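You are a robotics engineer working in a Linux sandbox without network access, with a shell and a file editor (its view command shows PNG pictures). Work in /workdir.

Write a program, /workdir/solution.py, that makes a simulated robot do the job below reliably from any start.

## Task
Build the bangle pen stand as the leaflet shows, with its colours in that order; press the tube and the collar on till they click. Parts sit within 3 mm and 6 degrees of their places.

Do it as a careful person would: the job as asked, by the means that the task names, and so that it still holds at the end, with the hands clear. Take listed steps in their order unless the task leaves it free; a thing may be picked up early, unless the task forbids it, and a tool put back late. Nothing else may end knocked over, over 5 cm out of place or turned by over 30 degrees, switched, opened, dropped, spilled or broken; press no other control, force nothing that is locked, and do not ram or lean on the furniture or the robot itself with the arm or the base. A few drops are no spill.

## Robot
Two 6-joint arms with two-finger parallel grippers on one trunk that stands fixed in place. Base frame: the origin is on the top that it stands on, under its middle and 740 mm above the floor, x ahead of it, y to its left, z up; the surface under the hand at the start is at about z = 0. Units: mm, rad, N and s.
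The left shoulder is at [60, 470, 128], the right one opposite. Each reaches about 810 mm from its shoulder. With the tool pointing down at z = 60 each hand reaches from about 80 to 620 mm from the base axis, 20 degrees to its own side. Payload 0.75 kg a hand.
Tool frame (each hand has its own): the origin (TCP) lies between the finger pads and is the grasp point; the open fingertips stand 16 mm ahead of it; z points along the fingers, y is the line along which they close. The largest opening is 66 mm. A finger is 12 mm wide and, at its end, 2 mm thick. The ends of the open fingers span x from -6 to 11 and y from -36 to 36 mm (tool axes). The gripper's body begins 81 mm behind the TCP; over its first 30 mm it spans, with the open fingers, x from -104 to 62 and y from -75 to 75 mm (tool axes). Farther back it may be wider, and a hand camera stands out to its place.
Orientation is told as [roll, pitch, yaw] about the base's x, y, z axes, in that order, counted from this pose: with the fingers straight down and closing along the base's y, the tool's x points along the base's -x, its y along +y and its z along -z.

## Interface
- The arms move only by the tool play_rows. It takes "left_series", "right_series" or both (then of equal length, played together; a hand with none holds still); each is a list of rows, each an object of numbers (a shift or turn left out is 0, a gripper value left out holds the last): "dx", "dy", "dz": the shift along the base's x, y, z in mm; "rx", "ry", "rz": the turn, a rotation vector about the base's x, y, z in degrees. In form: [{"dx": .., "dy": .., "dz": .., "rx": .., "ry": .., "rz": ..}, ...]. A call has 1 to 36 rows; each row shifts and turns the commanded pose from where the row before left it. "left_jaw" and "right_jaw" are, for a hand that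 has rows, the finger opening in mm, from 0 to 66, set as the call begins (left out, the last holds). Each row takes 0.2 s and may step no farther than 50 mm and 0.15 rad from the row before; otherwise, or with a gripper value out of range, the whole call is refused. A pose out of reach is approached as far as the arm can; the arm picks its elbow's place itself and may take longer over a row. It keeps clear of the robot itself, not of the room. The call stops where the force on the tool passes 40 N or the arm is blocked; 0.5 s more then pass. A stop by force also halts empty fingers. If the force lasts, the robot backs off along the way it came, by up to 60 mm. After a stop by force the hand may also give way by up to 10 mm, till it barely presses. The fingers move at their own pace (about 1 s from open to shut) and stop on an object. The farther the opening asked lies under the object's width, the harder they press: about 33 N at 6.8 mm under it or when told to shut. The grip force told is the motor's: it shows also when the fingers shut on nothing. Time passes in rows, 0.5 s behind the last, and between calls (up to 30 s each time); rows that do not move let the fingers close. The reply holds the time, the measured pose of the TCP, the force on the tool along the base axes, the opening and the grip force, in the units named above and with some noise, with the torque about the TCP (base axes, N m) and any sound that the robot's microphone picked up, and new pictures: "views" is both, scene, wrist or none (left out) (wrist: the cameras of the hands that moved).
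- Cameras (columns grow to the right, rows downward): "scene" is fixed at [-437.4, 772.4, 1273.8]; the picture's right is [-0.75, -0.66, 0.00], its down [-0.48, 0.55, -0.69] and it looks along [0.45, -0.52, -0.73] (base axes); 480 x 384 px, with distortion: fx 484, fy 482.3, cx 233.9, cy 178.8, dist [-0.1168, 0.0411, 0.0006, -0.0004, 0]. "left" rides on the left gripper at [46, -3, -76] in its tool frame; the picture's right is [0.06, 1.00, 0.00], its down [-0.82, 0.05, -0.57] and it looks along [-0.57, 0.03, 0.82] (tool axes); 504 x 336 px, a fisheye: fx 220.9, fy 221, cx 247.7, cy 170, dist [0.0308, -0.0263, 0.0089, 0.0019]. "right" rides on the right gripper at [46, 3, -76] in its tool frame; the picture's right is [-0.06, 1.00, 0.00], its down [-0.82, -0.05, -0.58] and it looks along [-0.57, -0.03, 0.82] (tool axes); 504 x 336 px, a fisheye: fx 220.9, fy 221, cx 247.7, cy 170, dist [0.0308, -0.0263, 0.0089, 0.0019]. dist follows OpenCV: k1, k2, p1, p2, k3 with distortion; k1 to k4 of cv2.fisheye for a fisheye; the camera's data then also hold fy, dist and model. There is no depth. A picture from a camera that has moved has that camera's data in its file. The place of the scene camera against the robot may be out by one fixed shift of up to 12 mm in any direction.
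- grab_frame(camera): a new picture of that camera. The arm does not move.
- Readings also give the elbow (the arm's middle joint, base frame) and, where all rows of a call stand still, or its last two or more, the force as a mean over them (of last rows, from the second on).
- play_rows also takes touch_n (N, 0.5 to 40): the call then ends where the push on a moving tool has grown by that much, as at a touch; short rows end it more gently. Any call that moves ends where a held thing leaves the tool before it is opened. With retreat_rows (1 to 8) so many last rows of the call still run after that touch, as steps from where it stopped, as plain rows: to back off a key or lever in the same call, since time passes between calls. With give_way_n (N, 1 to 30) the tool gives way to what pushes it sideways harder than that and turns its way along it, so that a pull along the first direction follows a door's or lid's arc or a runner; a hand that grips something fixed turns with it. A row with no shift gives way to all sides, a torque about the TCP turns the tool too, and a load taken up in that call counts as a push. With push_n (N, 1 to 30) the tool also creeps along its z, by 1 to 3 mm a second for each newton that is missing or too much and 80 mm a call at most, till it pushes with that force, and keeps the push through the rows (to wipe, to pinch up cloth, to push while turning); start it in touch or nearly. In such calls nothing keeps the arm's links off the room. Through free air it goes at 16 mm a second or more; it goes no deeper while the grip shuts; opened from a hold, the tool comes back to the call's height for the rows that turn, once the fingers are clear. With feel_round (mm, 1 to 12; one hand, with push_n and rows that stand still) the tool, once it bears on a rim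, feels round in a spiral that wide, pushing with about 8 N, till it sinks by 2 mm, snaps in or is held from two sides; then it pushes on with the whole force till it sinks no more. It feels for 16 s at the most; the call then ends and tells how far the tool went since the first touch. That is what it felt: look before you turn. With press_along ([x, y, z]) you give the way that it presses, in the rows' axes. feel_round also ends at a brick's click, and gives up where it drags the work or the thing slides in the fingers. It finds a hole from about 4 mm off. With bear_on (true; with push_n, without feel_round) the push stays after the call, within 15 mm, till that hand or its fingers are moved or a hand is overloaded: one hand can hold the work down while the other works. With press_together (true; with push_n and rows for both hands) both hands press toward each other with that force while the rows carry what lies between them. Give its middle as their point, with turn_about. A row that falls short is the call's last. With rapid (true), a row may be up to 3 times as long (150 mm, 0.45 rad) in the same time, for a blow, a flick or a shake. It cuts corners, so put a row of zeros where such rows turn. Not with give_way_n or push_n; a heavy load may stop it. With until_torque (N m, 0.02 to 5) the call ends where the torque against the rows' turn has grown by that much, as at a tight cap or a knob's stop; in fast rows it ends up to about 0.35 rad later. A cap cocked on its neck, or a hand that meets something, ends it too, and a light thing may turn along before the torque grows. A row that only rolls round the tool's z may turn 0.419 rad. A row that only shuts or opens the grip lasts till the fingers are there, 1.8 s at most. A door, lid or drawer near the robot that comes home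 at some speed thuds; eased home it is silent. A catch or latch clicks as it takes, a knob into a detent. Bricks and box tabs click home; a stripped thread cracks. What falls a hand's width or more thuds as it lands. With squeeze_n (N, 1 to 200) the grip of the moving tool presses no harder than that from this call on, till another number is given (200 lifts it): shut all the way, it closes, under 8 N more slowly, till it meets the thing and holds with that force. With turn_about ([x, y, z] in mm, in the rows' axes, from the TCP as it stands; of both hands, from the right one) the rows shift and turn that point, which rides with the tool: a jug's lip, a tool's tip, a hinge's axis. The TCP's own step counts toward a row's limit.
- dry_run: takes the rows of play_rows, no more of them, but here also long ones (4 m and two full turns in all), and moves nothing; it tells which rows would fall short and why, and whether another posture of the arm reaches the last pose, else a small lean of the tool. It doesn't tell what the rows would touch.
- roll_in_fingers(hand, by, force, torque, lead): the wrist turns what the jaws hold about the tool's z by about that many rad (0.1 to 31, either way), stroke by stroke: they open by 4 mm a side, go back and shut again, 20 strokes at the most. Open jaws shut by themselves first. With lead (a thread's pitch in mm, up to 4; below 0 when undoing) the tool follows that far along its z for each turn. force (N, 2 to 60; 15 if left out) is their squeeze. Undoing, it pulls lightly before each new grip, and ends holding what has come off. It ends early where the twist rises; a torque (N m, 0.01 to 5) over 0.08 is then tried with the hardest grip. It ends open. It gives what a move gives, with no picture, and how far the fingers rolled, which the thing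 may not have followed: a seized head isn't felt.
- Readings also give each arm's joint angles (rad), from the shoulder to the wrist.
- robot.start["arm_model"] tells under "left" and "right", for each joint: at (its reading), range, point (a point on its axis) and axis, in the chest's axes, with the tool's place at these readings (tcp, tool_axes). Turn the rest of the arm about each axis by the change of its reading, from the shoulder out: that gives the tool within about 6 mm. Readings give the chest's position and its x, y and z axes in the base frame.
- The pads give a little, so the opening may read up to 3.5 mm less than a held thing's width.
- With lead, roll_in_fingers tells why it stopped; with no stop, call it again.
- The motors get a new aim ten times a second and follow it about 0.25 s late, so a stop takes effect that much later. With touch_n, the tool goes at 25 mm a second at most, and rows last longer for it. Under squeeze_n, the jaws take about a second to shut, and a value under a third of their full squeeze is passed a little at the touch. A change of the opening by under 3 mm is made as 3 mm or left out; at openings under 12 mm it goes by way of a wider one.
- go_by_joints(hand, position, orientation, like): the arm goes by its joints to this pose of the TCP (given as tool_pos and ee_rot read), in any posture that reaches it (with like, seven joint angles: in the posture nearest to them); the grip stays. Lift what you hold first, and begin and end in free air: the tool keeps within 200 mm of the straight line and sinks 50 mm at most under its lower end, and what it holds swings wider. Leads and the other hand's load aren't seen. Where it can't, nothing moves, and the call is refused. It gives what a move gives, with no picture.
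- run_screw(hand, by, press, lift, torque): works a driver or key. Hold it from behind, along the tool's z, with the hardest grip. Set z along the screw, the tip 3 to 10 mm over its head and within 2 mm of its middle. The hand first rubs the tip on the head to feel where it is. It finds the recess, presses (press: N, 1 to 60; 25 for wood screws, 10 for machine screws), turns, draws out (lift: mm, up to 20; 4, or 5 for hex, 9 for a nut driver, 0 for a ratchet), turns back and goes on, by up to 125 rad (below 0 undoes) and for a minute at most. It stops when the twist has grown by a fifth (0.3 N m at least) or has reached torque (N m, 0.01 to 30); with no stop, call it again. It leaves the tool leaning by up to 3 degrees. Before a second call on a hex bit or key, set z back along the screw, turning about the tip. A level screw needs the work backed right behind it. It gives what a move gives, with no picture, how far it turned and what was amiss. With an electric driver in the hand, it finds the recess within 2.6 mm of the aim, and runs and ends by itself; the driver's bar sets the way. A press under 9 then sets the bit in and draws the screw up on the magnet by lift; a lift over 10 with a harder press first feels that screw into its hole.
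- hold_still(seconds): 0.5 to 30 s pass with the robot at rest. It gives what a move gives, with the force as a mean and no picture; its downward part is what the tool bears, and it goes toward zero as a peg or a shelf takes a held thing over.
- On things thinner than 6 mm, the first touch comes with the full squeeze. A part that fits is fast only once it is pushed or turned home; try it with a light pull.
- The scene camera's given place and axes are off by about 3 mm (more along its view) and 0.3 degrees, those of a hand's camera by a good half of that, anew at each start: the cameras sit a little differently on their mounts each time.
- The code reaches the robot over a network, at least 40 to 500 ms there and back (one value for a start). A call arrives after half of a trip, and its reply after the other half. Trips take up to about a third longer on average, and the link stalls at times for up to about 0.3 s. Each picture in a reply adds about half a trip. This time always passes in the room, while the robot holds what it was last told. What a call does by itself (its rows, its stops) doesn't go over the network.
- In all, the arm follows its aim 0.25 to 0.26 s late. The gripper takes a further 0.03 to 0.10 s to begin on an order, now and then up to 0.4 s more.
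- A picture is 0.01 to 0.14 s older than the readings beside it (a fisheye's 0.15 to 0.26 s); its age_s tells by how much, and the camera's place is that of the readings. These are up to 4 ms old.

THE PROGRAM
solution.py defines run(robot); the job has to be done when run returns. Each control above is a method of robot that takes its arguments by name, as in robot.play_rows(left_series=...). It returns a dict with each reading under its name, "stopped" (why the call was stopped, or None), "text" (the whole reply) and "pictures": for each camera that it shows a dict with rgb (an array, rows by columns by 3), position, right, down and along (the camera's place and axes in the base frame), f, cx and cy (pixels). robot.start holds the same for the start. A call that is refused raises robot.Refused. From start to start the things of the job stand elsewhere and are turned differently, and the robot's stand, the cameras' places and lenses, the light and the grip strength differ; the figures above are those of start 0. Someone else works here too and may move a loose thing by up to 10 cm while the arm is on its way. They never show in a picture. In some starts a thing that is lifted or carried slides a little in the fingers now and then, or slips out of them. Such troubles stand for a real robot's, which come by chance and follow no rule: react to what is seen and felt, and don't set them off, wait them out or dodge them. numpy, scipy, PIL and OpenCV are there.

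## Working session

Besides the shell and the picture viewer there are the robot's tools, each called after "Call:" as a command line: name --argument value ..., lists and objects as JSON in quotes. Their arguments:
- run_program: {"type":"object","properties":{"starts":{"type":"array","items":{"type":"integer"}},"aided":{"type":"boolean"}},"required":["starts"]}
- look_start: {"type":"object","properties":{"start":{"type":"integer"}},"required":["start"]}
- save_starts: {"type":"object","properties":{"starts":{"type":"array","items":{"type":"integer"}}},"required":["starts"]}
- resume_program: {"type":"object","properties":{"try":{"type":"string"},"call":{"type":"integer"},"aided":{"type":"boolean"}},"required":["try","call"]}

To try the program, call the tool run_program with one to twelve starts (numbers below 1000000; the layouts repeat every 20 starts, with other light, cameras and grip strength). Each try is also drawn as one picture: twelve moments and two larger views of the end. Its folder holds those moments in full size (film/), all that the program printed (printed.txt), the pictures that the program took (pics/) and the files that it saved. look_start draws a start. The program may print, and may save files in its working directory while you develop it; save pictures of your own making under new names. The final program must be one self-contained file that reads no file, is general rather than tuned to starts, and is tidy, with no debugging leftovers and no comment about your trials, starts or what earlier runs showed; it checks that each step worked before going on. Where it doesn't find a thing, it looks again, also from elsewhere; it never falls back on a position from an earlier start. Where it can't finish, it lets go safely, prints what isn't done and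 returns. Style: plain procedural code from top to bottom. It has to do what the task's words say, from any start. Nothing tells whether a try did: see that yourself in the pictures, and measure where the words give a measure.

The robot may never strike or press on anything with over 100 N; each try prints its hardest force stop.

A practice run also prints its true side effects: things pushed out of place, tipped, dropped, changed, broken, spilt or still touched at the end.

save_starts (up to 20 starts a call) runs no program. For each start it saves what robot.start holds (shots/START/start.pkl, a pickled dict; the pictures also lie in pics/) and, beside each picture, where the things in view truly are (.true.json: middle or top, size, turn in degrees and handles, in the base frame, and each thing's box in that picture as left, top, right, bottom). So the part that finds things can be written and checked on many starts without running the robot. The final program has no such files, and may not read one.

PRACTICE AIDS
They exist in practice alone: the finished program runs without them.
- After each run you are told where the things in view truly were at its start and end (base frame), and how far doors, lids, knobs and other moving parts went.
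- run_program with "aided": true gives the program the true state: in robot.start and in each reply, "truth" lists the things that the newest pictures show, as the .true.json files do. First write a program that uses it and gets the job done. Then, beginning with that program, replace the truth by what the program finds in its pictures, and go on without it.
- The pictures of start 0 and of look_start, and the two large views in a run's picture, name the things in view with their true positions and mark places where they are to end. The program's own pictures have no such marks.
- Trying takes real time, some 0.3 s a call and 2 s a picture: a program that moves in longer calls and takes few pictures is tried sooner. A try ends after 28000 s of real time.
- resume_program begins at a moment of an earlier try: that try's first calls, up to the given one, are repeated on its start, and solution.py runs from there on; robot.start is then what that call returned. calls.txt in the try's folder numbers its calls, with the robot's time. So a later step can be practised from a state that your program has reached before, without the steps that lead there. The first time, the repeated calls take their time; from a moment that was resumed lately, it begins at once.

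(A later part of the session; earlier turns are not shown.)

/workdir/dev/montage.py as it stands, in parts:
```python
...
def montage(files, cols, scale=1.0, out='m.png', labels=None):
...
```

View /workdir/m.png

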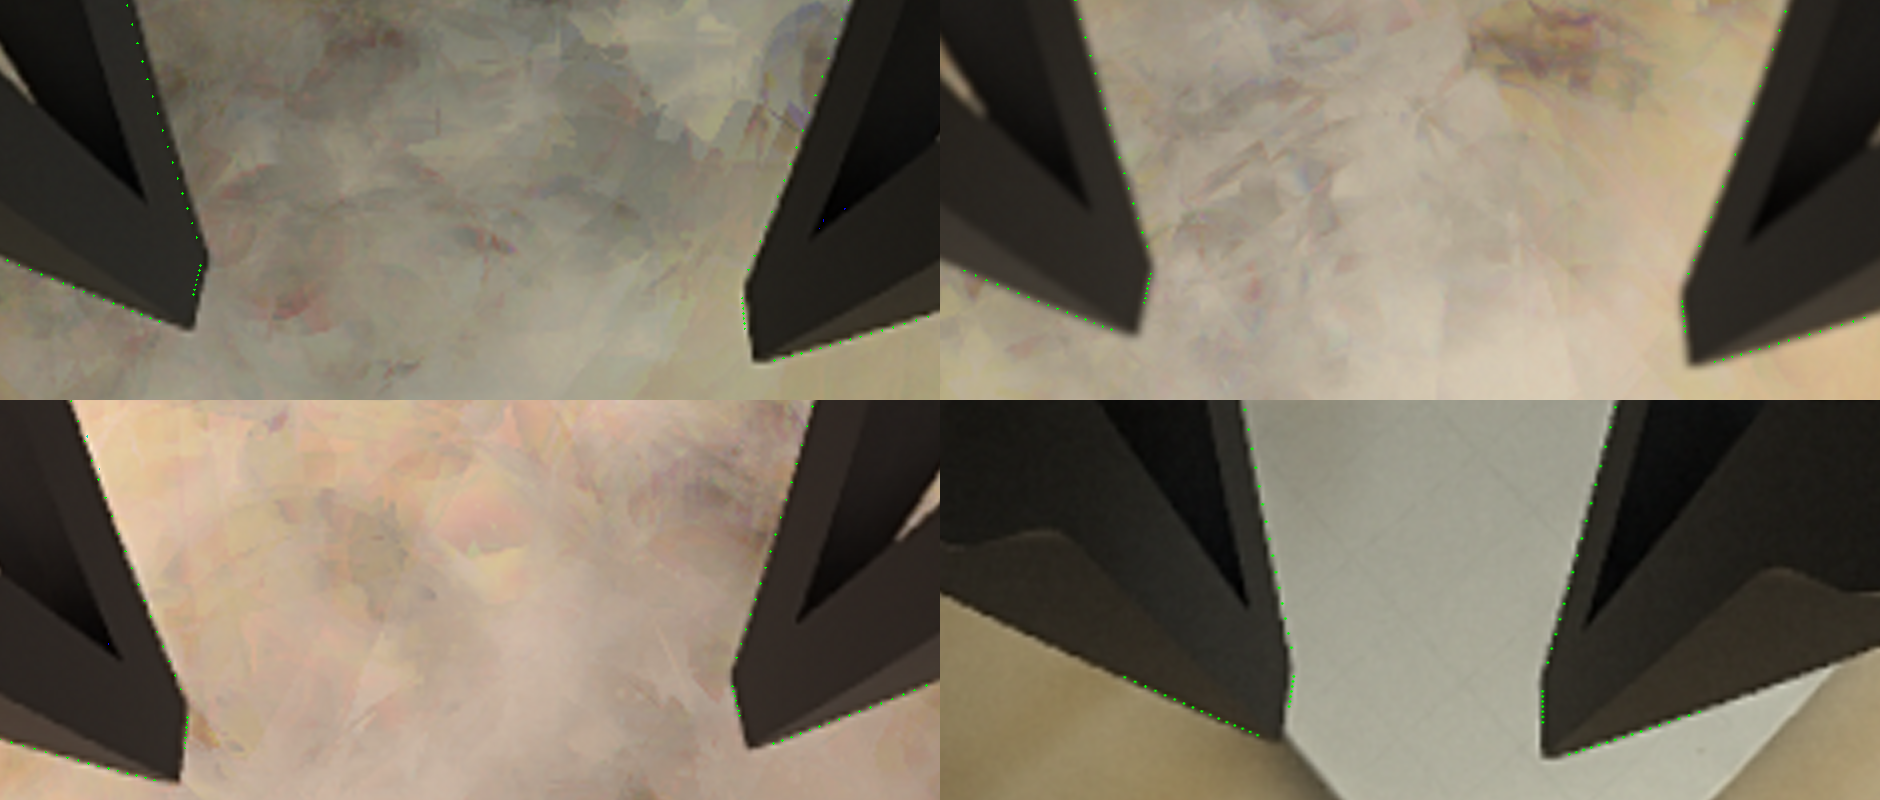

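```bash
cd /workdir; ls; ls dev runs; cat dev/kin.py dev/cam0.py dev/vis.py dev/vis2.py
```

```text
dev
m.png
m2.png
pics
runs
shots
solution.py
start0
dev:
cam0.py
cams_004_start0.pkl
cams_004_start16.pkl
cams_004_start8.pkl
cams_005_start0.pkl
cams_all.pkl
col.py
collect.py
exp2.py
kin.py
lag.py
montage.py
plot.py
t1.py
t2.py
t3.py
t4.py
t5.py
t6.py
vis.py
vis2.py

runs:
002_start1
003_start0
004_start0
004_start16
004_start8
005_start0
import numpy as np
from scipy.spatial.transform import Rotation as Rot
R0=np.diag([-1.,1,-1])
IDX=[0,1,3,4,5,6]
def rot(v): return Rot.from_rotvec(v).as_matrix()
def logr(R): return Rot.from_matrix(R).as_rotvec()
def pose(r,h):
    return np.array(r[h+'_tool_pos'],float), Rot.from_euler('xyz',r[h+'_ee_rot']).as_matrix()@R0
def joints(r,h): return np.array(r[h+'_joint angles'],float)[IDX]
def make_arm(start,h):
    m=start['arm_model'][h]
    ax=np.array(m['axis'])[IDX]; ax/=np.linalg.norm(ax,axis=1)[:,None]
    c=np.array([0,0,128.])
    U,_,V=np.linalg.svd(np.array(m['tool_axes']).T)
    return dict(at=np.array(m['at'])[IDX],axis=ax,point=np.array(m['point'])[IDX]+c,tcp=np.array(m['tcp'])+c,R=U@V,range=np.array(m['range'])[IDX])
def fk(A,q):
    R=np.eye(3);t=np.zeros(3);P=[];W=[]
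    for i in range(6):
        w=R@A['axis'][i];p=R@A['point'][i]+t
        P.append(p);W.append(w)
        Q=rot(w*(q[i]-A['at'][i]))
        R=Q@R;t=Q@(t-p)+p
    p=R@A['tcp']+t
    P=np.array(P);W=np.array(W)
    J=np.vstack([np.cross(W,p-P).T,W.T])
    return p,R@A['R'],J,P,W
def ik(A,p,R,q):
    q=q.copy()
    for _ in range(30):
        p1,R1,J,_,_=fk(A,q)
        e=np.r_[p-p1,logr(R@R1.T)*200]
        if np.abs(e).max()<1e-3: break
        J=J*np.array([1,1,1,200,200,200])[:,None]
        d=np.linalg.solve(J.T@J+1*np.eye(6),J.T@e)
        q+=d*min(1,0.4/np.abs(d).max())
    return q,np.abs(e).max()
import numpy as np
def project(c,X):
    x,y,z=X[...,0],X[...,1],X[...,2]
    k=c['dist']; r=np.hypot(x,y)+1e-9
    t=np.arctan2(r,z); t2=t*t
    s=t*(1+t2*(k[0]+t2*(k[1]+t2*(k[2]+t2*k[3]))))/r
    return np.stack([c['cx']+c['f']*s*x,c['cy']+c['fy']*s*y],-1)
def rays(c,uv):
    x=(uv[...,0]-c['cx'])/c['f'];y=(uv[...,1]-c['cy'])/c['fy'];k=c['dist']
    d=np.hypot(x,y)+1e-9;t=d.copy()
    for _ in range(6):
        t2=t*t;t=d/(1+t2*(k[0]+t2*(k[1]+t2*(k[2]+t2*k[3]))))
    s=np.sin(t)/d
    return np.stack([x*s,y*s,np.cos(t)],-1)
import numpy as np, cv2
from kin import *
from cam0 import *

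FINGER=np.array([(12,60,-75),(22,30,-56),(25,28,-43),(7,36,-16),(6.5,1,18),(5.5,-1.2,18),(-6,-1.2,18),(-31,5,-49),(-31,5,-56),(-16,4,-66),(-16,4,-85)],float)
# hue, its spread, least saturation
COLOURS={'red':(358,11,.42),'yellow':(44,9,.58),'green':(132,22,.3),'blue':(228,16,.35),'pink':(328,13,.3),'purple':(276,18,.3),
 'divider':(178,16,.3),'collar':(34,14,.25),'foot':(20,14,.3),'card':(30,12,.25)}

def picture(raw,mount_R,mount_p,opening):
    c=dict(raw)
    rgb=raw['rgb'].astype(np.float32)
    h,w=rgb.shape[:2]
    v,u=np.mgrid[:h,:w]
    ok=((np.hypot(u-c['cx'],v-c['cy'])<243)&(u>1)&(u<w-2)&(v>1)&(v<h-14)).astype(np.uint8)
    t=np.linspace(0,1,8)[:,None,None]
    line=(FINGER[:-1]*(1-t)+FINGER[1:]*t).transpose(1,0,2).reshape(-1,3)
    for s in (1,-1):
        uv=project(c,((line+[0,opening/2,0])*[1,s,1]-mount_p)@mount_R)
        side=w/2+s*w
        poly=np.vstack([uv,(uv[-1,0],2*h),(side,2*h),(side,uv[0,1])]).round().astype(np.int32)
        cv2.fillPoly(ok,[poly],0)
    c['ok']=ok
    hi,lo=rgb.max(2),rgb.min(2)
    pale=(ok>0)&(hi-lo<.27*hi)&(hi>90)&(hi<250)
    white=np.median(rgb[pale]/rgb[pale].mean(1,keepdims=True),0) if pale.sum()>300 else np.ones(3)
    c['img']=rgb
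    c['hsv']=cv2.cvtColor(cv2.GaussianBlur(rgb/white.astype(np.float32),(0,0),.6)/255,cv2.COLOR_RGB2HSV)
    c['maps']={}
    return c
def colour_map(c,name):
    if name not in c['maps']:
        hue,spread,least=COLOURS[name]
        H,S,V=cv2.split(c['hsv'])
        d=(H-hue+180)%360-180
        c['maps'][name]=(np.exp(-.5*(d/spread)**4)*np.clip((S-least)/.2+.5,0,1)*np.clip((V-.06)/.06,0,1)).astype(np.float32)
    return c['maps'][name]
def sample(img,uv):
    flat=uv.reshape(-1,uv.shape[-2],2).astype(np.float32)
    out=cv2.remap(img,flat[...,0],flat[...,1],cv2.INTER_LINEAR,borderValue=0)
    return out.reshape(uv.shape[:-1]+img.shape[2:])

def turned_shape(profile,n=60):
    pr=np.array(profile,float)
    grid=np.zeros((1400,600),np.uint8)
    cv2.fillPoly(grid,[np.round((pr+[0,70])*160).astype(np.int32)],1,shift=4)
    def inside(X):
        r=np.minimum(np.hypot(X[...,0],X[...,1])*10+.5,599).astype(int)
        return grid[np.clip(X[...,2]*10+700.5,0,1399).astype(int),r]>0
    a=(np.arange(n)+.5)*2*np.pi/n
    ids=[k for k in range(len(pr)) if pr[k,0]>0]
    P=np.vstack([np.c_[pr[k,0]*np.cos(a),pr[k,0]*np.sin(a),pr[k,1]+0*a] for k in ids])
    T=np.tile(np.c_[-np.sin(a),np.cos(a),0*a],(len(ids),1))
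    return dict(P=P,T=T,id=np.repeat(ids,n),inside=inside,size=np.linalg.norm(pr,axis=1).max(),profile=pr)
def outline(shape,eye,eps=.35):
    """Edge points seen from eye (part's frame): points, outward directions, whether they border on the background."""
    P,T,ids=shape['P'],shape['T'],shape['id']
    V=P-eye;V/=np.linalg.norm(V,axis=1,keepdims=True)
    N=np.cross(V,T);N/=np.linalg.norm(N,axis=1,keepdims=True)+1e-9
    s=np.arange(-shape['size'],shape['size'],.6)[None]-(P*V).sum(1)[:,None]
    ray=P[:,None]+s[...,None]*V[:,None]
    a=shape['inside'](ray+eps*N[:,None]);b=shape['inside'](ray-eps*N[:,None])
    rim=a.any(1)!=b.any(1)
    hidden=(a&b&(s<-2)).any(1)
    N=np.where(a.any(1)[:,None],-N,N)
    return P,N,rim,~hidden,ids
def find_edges(c,X,N,cmap,reach):
    uv=project(c,X);n=project(c,X+.1*N)-uv
    return uv,n
from vis import *
def edge_normals(c,X,T,N):
    uv=project(c,X);t=project(c,X+.1*T)-uv;t/=np.linalg.norm(t,axis=1,keepdims=True)+1e-12
    n=np.c_[t[:,1],-t[:,0]]
    return uv,n*np.sign(((project(c,X+.1*N)-uv)*n).sum(1))[:,None]
def search(c,uv,n,cmap,reach):
    s=np.arange(-reach-2.5,reach+2.6,.5)
    line=uv[:,None]+s[None,:,None]*n[:,None]
    img=sample(c['img'],line);ok=sample(c['ok'].astype(np.float32),line)>.99
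    g=np.linalg.norm(img[:,2:]-img[:,:-2],axis=2)
    peak=(g[:,4:-4]>=g[:,3:-5])&(g[:,4:-4]>g[:,5:-3])
    score=np.minimum(g[:,4:-4],25)/25*peak*ok[:,:-10]*ok[:,10:]
    if cmap is not None:
        m=sample(cmap,line)
        score=score*np.clip(np.maximum(m[:,2:-8],m[:,3:-7])-m[:,10:],0,1)
    score=score*np.exp(-.5*(s[5:-5]/reach)**2)
    k=score.argmax(1);i=np.arange(len(uv))
    a,b,d=g[i,k+3],g[i,k+4],g[i,k+5]
    off=s[k+5]+.25*(a-d)/np.minimum(a-2*b+d,-1e-6)*(score[i,k]>0)
    return off,score[i,k],ok[:,len(s)//2]
def blob_shift(c,shape,R,t,cmap,span=28):
    P,N,rim,_,_=outline(shape,-R.T@t)
    X=P[rim]@R.T+t
    uv,n=edge_normals(c,X,shape['T'][rim]@R.T,N[rim]@R.T)
    m=cv2.GaussianBlur(cmap*c['ok'],(0,0),1.5)
    g=np.arange(-span,span+1,1.5);sh=np.stack(np.meshgrid(g,g),-1).reshape(-1,1,2)
    sc=(sample(m,(uv-2*n)[None]+sh)-sample(m,(uv+3.5*n)[None]+sh)).mean(1)
    k=sc.argmax();u0=project(c,t)
    a,b=rays(c,u0),rays(c,u0+sh[k,0])
    Q=rot(np.cross(a,b))
    return Q@R,Q@t,sc[k]
def measure(c,shape,R,t,cmap,reach):
    P,N,rim,_,ids=outline(shape,-R.T@t)
    P,N,T,ids=P[rim],N[rim],shape['T'][rim],ids[rim]
    uv,n=edge_normals(c,P@R.T+t,T@R.T,N@R.T)
    off,w,seen=search(c,uv,n,cmap,reach)
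    k=w>.12
    return dict(P=P[k],uv=(uv+off[:,None]*n)[k],n=n[k],w=np.minimum(w[k]*2,1),id=ids[k],total=len(P),seen=seen.sum())
def fit(c,shape,R,t,cmap,turn=.1,reaches=(6,3,2)):
    R0_=R;bias=0
    for reach in reaches:
        m=measure(c,shape,R,t,cmap,reach)
        if len(m['P'])<12: return None
        for it in range(4):
            Y=m['P']@R.T;X=Y+t;uv=project(c,X)
            r=((uv-m['uv'])*m['n']).sum(1)+bias
            G=np.stack([((project(c,X+e*.01)-uv)*m['n']).sum(1)*100 for e in np.eye(3)],1)
            J=np.c_[G,np.cross(Y,G),np.ones(len(G))]
            w=m['w']/(1+(r/(.25*reach))**2)/.5**2
            prior=1/np.array([50,50,50,turn,turn,turn,.3])**2
            H=(J.T*w)@J+np.diag(prior)
            d=-np.linalg.solve(H,(J.T*w)@r+prior*np.r_[0,0,0,logr(R@R0_.T),bias])
            t=t+d[:3];R=rot(d[3:6])@R;bias+=d[6]
    m.update(R=R,t=t,r=r,bias=bias,cov=np.linalg.inv(H),good=(abs(r)<.8).sum())
    return m
def draw(c,items,scale=2):
    im=cv2.resize(np.ascontiguousarray(c['rgb'][:,:,::-1]),None,fx=scale,fy=scale,interpolation=cv2.INTER_CUBIC)
    cs,_=cv2.findContours(cv2.resize(c['ok'],None,fx=scale,fy=scale),cv2.RETR_LIST,cv2.CHAIN_APPROX_SIMPLE);cv2.drawContours(im,cs,-1,(255,0,255))
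    for uv,col in items:
        for u in uv: cv2.circle(im,tuple(np.round(((u+.5)*scale-.5)*16).astype(int)),12,col,-1,cv2.LINE_AA,4)
    return im[::-1,::-1].copy()
def pic_of(r,h):
    raw=r['pictures'][h];p,R=pose(r,h)
    Rc=np.array([raw['right'],raw['down'],raw['along']]).T
    U,_,V=np.linalg.svd(Rc);Rc=U@V
    c=picture(raw,R.T@Rc,R.T@(raw['position']-p),r[h+'_width']);c['R']=Rc;c['p']=np.array(raw['position'],float)
    return c
```

View /workdir/start0/pics/000_scene.png

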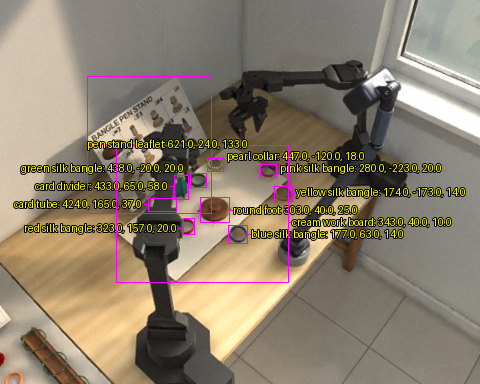

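```bash
cd /workdir; cat dev/exp2.py dev/collect.py dev/t3.py dev/t6.py dev/montage.py; ls runs/003_start0/pics | head -50; cat shots/0/pics/000_scene.true.json | head -60
```

```text
import pickle
np.set_printoptions(precision=1,suppress=True,linewidth=170)
BAND=np.array([2,8,8,2,2.5,2])/1000
def run(robot):
    LOG=[('start',None,robot.start,None)]
    S={'r':robot.start}
    rng=np.random.default_rng(1)
    A={h:make_arm(robot.start,h) for h in ('left','right')}
    C={h:(pose(robot.start,h)[0]+[0,0,8],R0) for h in A}
    SG={h:np.zeros(6) for h in A}
    def step(h,p,R,views='none',tag='',still=1,v=30,**kw):
        p0,Rr=C[h]; q0=joints(S['r'],h)
        d=np.array(p)-p0; w=logr(R@Rr.T)
        n=int(max(1,np.ceil(np.linalg.norm(d)/v),np.ceil(np.linalg.norm(w)/0.12)))
        wd=np.degrees(w)/n
        rows=[dict(dx=d[0]/n,dy=d[1]/n,dz=d[2]/n,rx=wd[0],ry=wd[1],rz=wd[2])]*n+[{}]*still
        S['r']=r=robot.play_rows(**{h+'_series':rows},views=views,**kw)
        C[h]=(np.array(p,float),R)
        dq=joints(r,h)-q0
        SG[h]=np.where(abs(dq)>0.0015,np.sign(dq),SG[h])
        if r['stopped']: print(tag,r['stopped'])
        LOG.append((tag,h,r,C[h]))
        return r
    def fine(h,p,R,n=5):
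        out=[]
        for k in range(n):
            p1,R1=pose(S['r'],h); J=fk(A[h],joints(S['r'],h))[2]
            e=np.r_[p-p1,logr(R@R1.T)]
            dq=np.linalg.solve(J,e)
            use=abs(dq)>0.0012
            cmd=np.where(use,dq+(np.sign(dq)-SG[h])*BAND*0.8,0)
            SG[h]=np.where(use,np.sign(dq),SG[h])
            t=J@cmd
            step(h,C[h][0]+t[:3],rot(t[3:])@C[h][1],tag='fine',still=0)
            dq1=joints(S['r'],h)-joints(LOG[-2][2],h)
            out.append(pose(S['r'],h)[0]-p)
            print('   want',dq*1000,'cmd',cmd*1000,'got',dq1*1000,'err',out[-1])
    def ori(az,tilt,yaw=0):
        return rot([0,0,np.radians(az)])@rot([0,-np.radians(tilt),0])@rot([0,0,np.radians(yaw)])@R0
    h='left'
    step(h,[260,290,130],ori(-40,-20),tag='a')
    for w in (66,56,46,30,14,0,66):
        step(h,*C[h],views='none',tag='jaw',still=6,left_jaw=w)
        step(h,*C[h],views='wrist',tag=f'jaw{w}',still=1)
    for p in ([290,120,120],[292,118,110],[292,118,105],[250,200,140]):
        print('target',p)
        fine(h,np.array(p,float),ori(-55,15)) if np.linalg.norm(C[h][0]-p)<25 else (step(h,np.array(p)+[0,0,8],ori(-55,15)),fine(h,np.array(p,float),ori(-55,15)))
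    step(h,[270,120,130],ori(-60,45),tag='b')
    step(h,[275,100,75],ori(-60,45),'wrist',tag='side foot',still=3)
    step(h,[290,75,72],ori(-60,40),'wrist',tag='side foot',still=3)
    step(h,[270,200,90],ori(-45,45),'wrist',tag='side ring',still=3)
    step(h,[290,190,65],ori(-45,40),'wrist',tag='side ring',still=3)
    step(h,[385,95,110],ori(-35,40),'wrist',tag='side div',still=3)
    step(h,[400,90,140],ori(-35,20),'wrist',tag='side div',still=3)
    step(h,[433,65,135],ori(-35,10),'wrist',tag='top div',still=3)
    step(h,[300,300,230],R0,tag='park')
    h='right'
    step(h,[400,-170,120],ori(45,40),tag='b')
    step(h,[415,-150,65],ori(45,40),'wrist',tag='side collar',still=3)
    step(h,[447,-120,50],ori(45,10),'wrist',tag='collar',still=3)
    step(h,[300,-200,230],R0,tag='park')
    pickle.dump(LOG,open('log.pkl','wb'))
import pickle
def run(robot):
    LOG=[('start',None,robot.start,None)]
    S={'r':robot.start}
    T={t['name']:t for t in robot.start['truth']}
    foot=np.array(T['round foot']['centre'])
    rng=np.random.default_rng(int(abs(robot.start['left_tool_pos'][0])*10))
    A={h:make_arm(robot.start,h) for h in ('left','right')}
    C={h:pose(robot.start,h) for h in A}
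    def step(h,p,R,views='none',tag='',still=2,v=30):
        p0,Rr=C[h]
        d=np.array(p)-p0; w=logr(R@Rr.T)
        n=int(max(1,np.ceil(np.linalg.norm(d)/v),np.ceil(np.linalg.norm(w)/0.12)))
        wd=np.degrees(w)/n
        rows=[dict(dx=d[0]/n,dy=d[1]/n,dz=d[2]/n,rx=wd[0],ry=wd[1],rz=wd[2])]*n+[{}]*still
        S['r']=r=robot.play_rows(**{h+'_series':rows},views=views)
        C[h]=(np.array(p,float),R)
        if r['stopped']: print(tag,r['stopped'])
        LOG.append((tag,h,r,C[h]))
        return r
    def ori(az,tilt,yaw):
        return rot([0,0,az])@rot([0,-tilt,0])@rot([0,0,yaw])@R0
    park={'left':np.array([250,430,250.]),'right':np.array([250,-430,250.])}
    for h in A: step(h,park[h],R0,tag='park')
    for h,s in (('left',1),('right',-1)):
        k=0
        while k<22:
            p=np.array([foot[0]+rng.uniform(-130,60),foot[1]+s*rng.uniform(-30,220),rng.uniform(170,260)])
            az=np.arctan2(p[1]-s*470,p[0]-60)
            R=rot([0,0,az+rng.uniform(-.7,.7)])@rot([0,-rng.uniform(-.5,.45),0])@rot([0,0,rng.uniform(-1.2,1.2)])@R0
            cam=p+R@[46,0,-76]; al=R@[-.45,0,.89]; hit=cam-al*cam[2]/al[2]
            if abs(hit[0]-foot[0]-40)>150 or abs(hit[1]-foot[1])>200 or np.hypot(*p[:2])<170: continue
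            q,e=ik(A[h],p,R,joints(S['r'],h))
            if e>.1 or q[2]<0.5 or (q<A[h]['range'][:,0]+.1).any() or (q>A[h]['range'][:,1]-.1).any() or abs(q[4])<.5: continue
            step(h,p,R,'wrist','view',still=3); k+=1
            if k%4==0:
                for j in range(8):
                    sc=rng.choice([1,2,4,8])
                    p=p+rng.normal(size=3)*sc; R=rot(rng.normal(size=3)*sc*0.003)@R
                    step(h,p,R,tag='small',still=1)
                step(h,p,R,'wrist','view',still=1)
        step(h,park[h],R0,tag='park')
    LOG.append(('scene',None,robot.grab_frame(camera='scene'),None))
    pickle.dump(LOG,open('log.pkl','wb'))
# joint refinement of shapes, object places and camera poses
from t2 import *
from scipy.sparse import lil_matrix
runs=['004_start0','004_start8','004_start16']
DD={r:pickle.load(open(f'cams_{r}.pkl','rb')) for r in runs}
views=[(r,d) for r in runs for d in DD[r][1]]
names=['red','yellow','green','blue','pink','purple','foot','collar']
x0=np.r_[X0['ring'],X0['foot'],X0['collar']];ns=len(x0)
def unpack(v): return dict(ring=ring(v[:5]),foot=foot(v[5:10]),collar=collar(v[10:14]))
no=len(runs)*len(names)*2
def blocks(v):
    pr={k:np.array(p) for k,p in unpack(v).items()}
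    out=[(v[:ns]-x0)*.3,v[ns:ns+no]*3]
    for i,(r,d) in enumerate(views):
        x=v[ns+no+6+6*i:][:6];R=rot(x[3:]/100)@d['R'];p=d['p']+x[:3];Ps=[];bias=[]
        bi=v[ns+no+2*runs.index(r)+(d['h']=='left')]
        for m in d['E']:
            P=m['P'].copy()
            if m['name']!='board':
                q=pr[kind(m['name'])];P[:,:2]*=(q[m['id'],0]/np.hypot(P[:,0],P[:,1]))[:,None];P[:,2]=q[m['id'],1]
                k=ns+(runs.index(r)*len(names)+names.index(m['name']))*2;P[:,:2]+=v[k:k+2]
            Ps.append(P+m['W']);bias.append(np.full(len(P),bi*(-1 if m['name']=='board' else 1)))
        cat=lambda k:np.concatenate([m[k] for m in d['E']])
        out.append((((project(d['cam'],(np.vstack(Ps)-p)@R)-cat('uv'))*cat('n')).sum(1)+np.hstack(bias))*cat('w')/.3)
    return out
v=np.r_[x0,np.zeros(no+6+6*len(views))]
b=blocks(v);S=lil_matrix((sum(map(len,b)),len(v)),dtype=bool);S[:,:ns+no+6]=1;k=len(b[0])+len(b[1])
for i,bb in enumerate(b[2:]): S[k:k+len(bb),ns+no+6+6*i:ns+no+12+6*i]=1;k+=len(bb)
s=least_squares(lambda v:np.hstack(blocks(v)),v,jac_sparsity=S,loss='soft_l1',max_nfev=12,x_scale='jac');v=s.x
print('shape',v[:ns],'bias',v[ns+no:ns+no+6],'rms',np.median(abs(s.fun))*.3);print(v[ns:ns+no].reshape(3,-1))
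for i,(r,d) in enumerate(views):
    x=v[ns+no+6+6*i:][:6];d['R']=rot(x[3:]/100)@d['R'];d['p']=d['p']+x[:3]
pickle.dump(DD,open('cams_all.pkl','wb'))
import pickle
from vis2 import *
from montage import *
from scipy.optimize import least_squares
np.set_printoptions(precision=2,suppress=True,linewidth=170)
pics=[]
def add(r,h,key,rgb=None):
    raw=dict(r['pictures'][h]);p,R=pose(r,h);Rc=np.array([raw['right'],raw['down'],raw['along']]).T
    if rgb is not None: raw['rgb']=rgb
    c=dict(raw);c['img']=raw['rgb'].astype(np.float32);c['ok']=np.ones(c['img'].shape[:2],np.uint8)
    c['Rm']=R.T@Rc;c['pm']=R.T@(raw['position']-p);c['w']=r[h+'_width'];c['key']=key
    V=c['img'].mean(2);c['dark']=np.clip((115-V)/35,0,1).astype(np.float32);pics.append(c)
for s in range(20):
    d=pickle.load(open(f'../shots/{s}/start.pkl','rb'))
    for h in('left','right'):
        rgb=None
        if s in(0,8,16):
            L=pickle.load(open(f'../runs/004_start{s}/log.pkl','rb'))
            rgb=np.median([r['pictures'][h]['rgb'] for t,hh,r,c in L if hh==h and r.get('pictures')],0)
        add(d,h,2*s+(h=='right'),rgb)
for t,h,r,c in pickle.load(open('../runs/005_start0/log.pkl','rb')):
    if t in('jaw56','jaw46','jaw30','jaw14'): add(r,h,0)
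M0=np.array([(5.5,22,-14),(5.3,1.5,16),(5.3,0,16),(-5,0,16),(-25,5.5,-40)],float)
segs=[(0,1,np.linspace(.25,.95,16)),(2,3,np.linspace(.2,.8,7)),(3,4,np.linspace(.05,.9,24))]
def model(M,w):
    P=np.vstack([M[a]+t[:,None]*(M[b]-M[a]) for a,b,t in segs])+[0,w/2,0];T=np.vstack([np.tile(M[b]-M[a],(len(t),1)) for a,b,t in segs])
    N=np.vstack([np.tile(n,(len(t),1)) for (a,b,t),n in zip(segs,([1,0,0],[0,-1,0],[0,-1,0]))])
    f=np.array([1,-1,1]);return np.vstack([P,P*f]),np.vstack([T,T*f]),np.vstack([N,N*f])
M=M0.copy();sh=np.zeros((40,6))
def camf(c,P,s): return (P-c['pm']-s[:3])@c['Rm']@rot(s[3:]/100)
for reach in (12,6,3,2):
    for c in pics:
        P,T,N=model(M,c['w']);uv,n=edge_normals(c,camf(c,P,sh[c['key']]),T@c['Rm'],N@c['Rm'])
        off,w,_=search(c,uv,n,c['dark'],reach);c['m']=(uv+off[:,None]*n,n,np.minimum(2*w,1))
    def res(v):
        Mm=v[:15].reshape(5,3) if reach<10 else M;s=v[15:].reshape(40,6)
        return np.hstack([((project(c,camf(c,model(Mm,c['w'])[0],s[c['key']]))-c['m'][0])*c['m'][1]).sum(1)*c['m'][2]/(.15*reach) for c in pics]+[((Mm-M0)/[3,3,.1]*[[1],[1],[1],[1],[1]]).ravel(),(s/[2,2,2,.3,.3,.3]).ravel()])
    s=least_squares(res,np.r_[M.ravel(),sh.ravel()],loss='soft_l1',max_nfev=10);M=s.x[:15].reshape(5,3);sh=s.x[15:].reshape(40,6)
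print(M,np.median(abs(s.fun))*.3);print('mean',sh.mean(0),'sd',sh.std(0));print(sh[[0,1,16,17,32,33]])
ims=[]
for c in (pics[0],pics[16],pics[33],pics[42]):
    im=draw(c,[(project(c,camf(c,model(M,c['w'])[0],sh[c['key']])),(0,255,0))],4);ims.append(im[500:900,560:1500])
montage(ims,2,1,'../m.png')
import sys, cv2, numpy as np
def montage(files, cols, scale=1.0, out='m.png', labels=None):
    ims=[cv2.imread(f) if isinstance(f,str) else f for f in files]
    ims=[cv2.resize(i,None,fx=scale,fy=scale,interpolation=cv2.INTER_CUBIC if scale>1 else cv2.INTER_AREA) for i in ims]
    h=max(i.shape[0] for i in ims); w=max(i.shape[1] for i in ims)
    rows=(len(ims)+cols-1)//cols
    M=np.zeros((rows*h,cols*w,3),np.uint8)
    for k,i in enumerate(ims):
        r,c=divmod(k,cols); M[r*h:r*h+i.shape[0],c*w:c*w+i.shape[1]]=i
        if labels: cv2.putText(M,str(labels[k]),(c*w+3,r*h+16),cv2.FONT_HERSHEY_SIMPLEX,0.55,(0,255,255),2)
    cv2.imwrite(out,M)
000_left.json
000_left.png
000_right.json
000_right.png
000_scene.json
000_scene.png
001_left.json
001_left.png
004_left.json
004_left.png
006_left.json
006_left.png
007_left.json
007_left.png
008_left.json
008_left.png
011_left.json
011_left.png
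012_left.json
012_left.png
013_left.json
013_left.png
015_left.json
015_left.png
017_right.json
017_right.png
019_right.json
019_right.png
020_right.json
020_right.png
021_right.json
021_right.png
023_right.json
023_right.png
023_scene.json
023_scene.png
{"time_s": 0.0, "things": [{"name": "red silk bangle", "centre": [323.0, 157.0, 20.0], "size": [59.0, 59.0, 15.0], "yaw": -19.0, "tilt": 0, "foot_top_z": [12.0, 27.0], "box": [183, 218, 194, 234]}, {"name": "yellow silk bangle", "centre": [174.0, -173.0, 14.0], "size": [59.0, 59.0, 15.0], "yaw": -24.0, "tilt": 12, "foot_top_z": [-2.0, 29.0], "box": [274, 186, 292, 201]}, {"name": "green silk bangle", "centre": [438.0, -20.0, 20.0], "size": [59.0, 59.0, 15.0], "yaw": 14.0, "tilt": 0, "foot_top_z": [12.0, 27.0], "box": [190, 173, 206, 187]}, {"name": "blue silk bangle", "centre": [177.0, 63.0, 14.0], "size": [59.0, 59.0, 15.0], "yaw": 64.0, "tilt": 13, "foot_top_z": [-2.0, 30.0], "box": [228, 225, 247, 243]}, {"name": "pink silk bangle", "centre": [280.0, -223.0, 20.0], "size": [59.0, 59.0, 15.0], "yaw": -168.0, "tilt": 0, "foot_top_z": [12.0, 27.0], "box": [260, 164, 276, 177]}, {"name": "card divider", "centre": [433.0, 65.0, 58.0], "size": [43.0, 43.0, 92.0], "yaw": -107.0, "tilt": 0, "foot_top_z": [12.0, 104.0], "box": [174, 175, 188, 199]}, {"name": "card tube", "centre": [424.0, 165.0, 37.0], "size": [49.0, 49.0, 84.0], "yaw": 155.0, "tilt": 90, "foot_top_z": [12.0, 61.0], "box": [148, 198, 176, 211]}, {"name": "pearl collar", "centre": [447.0, -120.0, 18.0], "size": [59.0, 59.0, 11.0], "yaw": 36.0, "tilt": 0, "foot_top_z": [12.0, 23.0], "box": [207, 158, 223, 171]}, {"name": "purple silk bangle", "centre": [413.0, 240.0, 20.0], "size": [59.0, 59.0, 15.0], "yaw": -90.0, "tilt": 0, "foot_top_z": [12.0, 27.0]}, {"name":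 "round foot", "centre": [303.0, 40.0, 25.0], "size": [100.0, 100.0, 26.0], "yaw": -90.0, "tilt": 0, "foot_top_z": [12.0, 38.0], "box": [200, 197, 229, 222]}, {"name": "cream work board", "centre": [343.0, 40.0, 10.0], "size": [560.0, 280.0, 20.0], "yaw": -90.0, "tilt": 0, "foot_top_z": [0.0, 20.0], "box": [116, 145, 288, 282]}, {"name": "pen stand leaflet", "centre": [621.0, 24.0, 133.0], "size": [420.0, 193.0, 265.0], "yaw": -86.0, "tilt": 0, "foot_top_z": [0.0, 265.0], "box": [87, 76, 211, 213]}]}
```

```bash
cd /workdir; cat dev/t2.py; python -c "
import sys; sys.path.insert(0,'dev')
from montage import *
import glob
fs=['runs/003_start0/pics/%s.png'%n for n in ['001_left','004_left','006_left','007_left','008_left','011_left','012_left','013_left','015_left']]
montage([cv2.imread(f)[::-1,::-1] for f in fs],3,1.2,'m.png',fs)
"
```

```text
import pickle,sys
from vis2 import *
from montage import *
from scipy.optimize import least_squares
np.set_printoptions(precision=2,suppress=True,linewidth=170)
def ring(x): 
    a,b,c,d,h=x
    return [(a,-h+c),(a+c,-h),(b-d,-h),(b,-h+d),(b,h-d),(b-d,h),(a+c,h),(a,h-c)]
def foot(x):
    a,b,c,r,e=x
    return [(0,-13),(r-e,-13),(r,-13+e),(r,a),(b,c),(22,c),(22,11),(20,13),(0,13)]
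def collar(x):
    a,b,c,d=x
    return [(24.5,-5.5),(b,-5.5),(b,c),(b-.7,c+.7),(a,c+.7),(a,d),(24.5,d)]
X0=dict(ring=[26.5,29.3,.7,.7,7.5],foot=[-2,46,3,50,.5],collar=[19,29.3,3.5,1.3])
FN=dict(ring=ring,foot=foot,collar=collar)
SH={k:turned_shape(FN[k](X0[k]),48) for k in FN}
def kind(n): return n if n in('foot','collar') else 'ring'
def board_meas(c,R,p,bc,reach):
    t=np.linspace(-.97,.97,60);P=[];T=[];N=[]
    for s in (1,-1):
        P+=[np.c_[s*140+0*t,280*t],np.c_[140*t[::2],s*280+0*t[::2]]];T+=[np.tile([0,1,0],(60,1)),np.tile([1,0,0],(30,1))];N+=[np.tile([s,0,0],(60,1)),np.tile([0,s,0],(30,1))]
    P=np.vstack(P);P=np.c_[P+bc[:2],12+0*P[:,0]];T=np.vstack(T);N=np.vstack(N)
    X=(P-p)@R;k=(X[:,2]>.3*np.linalg.norm(X,axis=1))&(((P-p)*N).sum(1)>0)
    P,T,N,X=P[k],T[k],N[k],X[k]
    uv,n=edge_normals(c,X,T@R,N@R)
    H,S,V=cv2.split(c['hsv']);pale=np.clip((.24-S)/.14,0,1).astype(np.float32)
    off,w,_=search(c,uv,n,pale,reach);k=w>.12
    return dict(P=P[k],uv=(uv+off[:,None]*n)[k],n=n[k],w=np.minimum(2*w[k],1))
def solve_pic(c,T):
    obs=[]
    for n in ('red','yellow','green','blue','pink','purple','foot','collar'):
        t=[v for k,v in T.items() if n in k][0]
        if t['tilt']: continue
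        W=np.array([t['centre'][0],t['centre'][1],sum(t['foot_top_z'])/2]);tc=c['R'].T@(W-c['p'])
        if tc[2]<.5*np.linalg.norm(tc): continue
        R,tc,sc=blob_shift(c,SH[kind(n)],c['R'].T,tc,colour_map(c,n))
        if sc<.25: continue
        m=fit(c,SH[kind(n)],R,tc,colour_map(c,n))
        if m and m['good']>.55*m['total']: obs.append((n,W,m))
    if len(obs)<3: return None
    def cam(x): return rot(x[3:]/100)@c['R'],c['p']+x[:3]
    def res(x):
        R,p=cam(x)
        return np.hstack([(project(c,(W-p)@R)-project(c,m['t'])) for n,W,m in obs]+[(np.linalg.norm(W-p)/np.linalg.norm(m['t'])-1)*50 for n,W,m in obs]+[x/20])
    x=least_squares(res,np.zeros(6),loss='cauchy').x
    bc=np.array(T['cream work board']['centre'])
    for reach in (5,2.5):
        R,p=cam(x);E=[]
        for n,W,_ in obs:
            m=measure(c,SH[kind(n)],R.T,R.T@(W-p),colour_map(c,n),reach);m['W']=W;m['name']=n;E.append(m)
        b=board_meas(c,R,p,bc,reach);b['W']=np.zeros(3);b['name']='board';E.append(b)
        def res2(x):
            R,p=cam(x)
            return np.hstack([((project(c,(m['P']+m['W']-p)@R)-m['uv'])*m['n']).sum(1)*m['w']/.4 for m in E])
        s=least_squares(res2,x,loss='cauchy');x=s.x
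    return cam(x),E,np.median(abs(s.fun))*.4
if __name__=='__main__':
  out={}
  for run in sys.argv[1:]:
    L=pickle.load(open(f'../runs/{run}/log.pkl','rb'))
    T={t['name']:t for t in L[0][2]['truth']};D=[]
    for i,(tag,h,r,cm) in enumerate(L):
        if h is None or h not in r.get('pictures',{}): continue
        c=pic_of(r,h);s=solve_pic(c,T)
        if s is None: continue
        (R,p),E,rms=s
        D.append(dict(i=i,h=h,q=joints(r,h),qprev=joints(L[i-1][2],h),R=R,p=p,Rr=c['R'],pr=c['p'],E=E,rms=rms,cam={k:c[k] for k in('f','fy','cx','cy','dist')},tool=pose(r,h)))
    print(run,len(D),np.array([d['rms'] for d in D]))
    pickle.dump((L[0][2]['arm_model'],D),open(f'cams_{run}.pkl','wb'))
```

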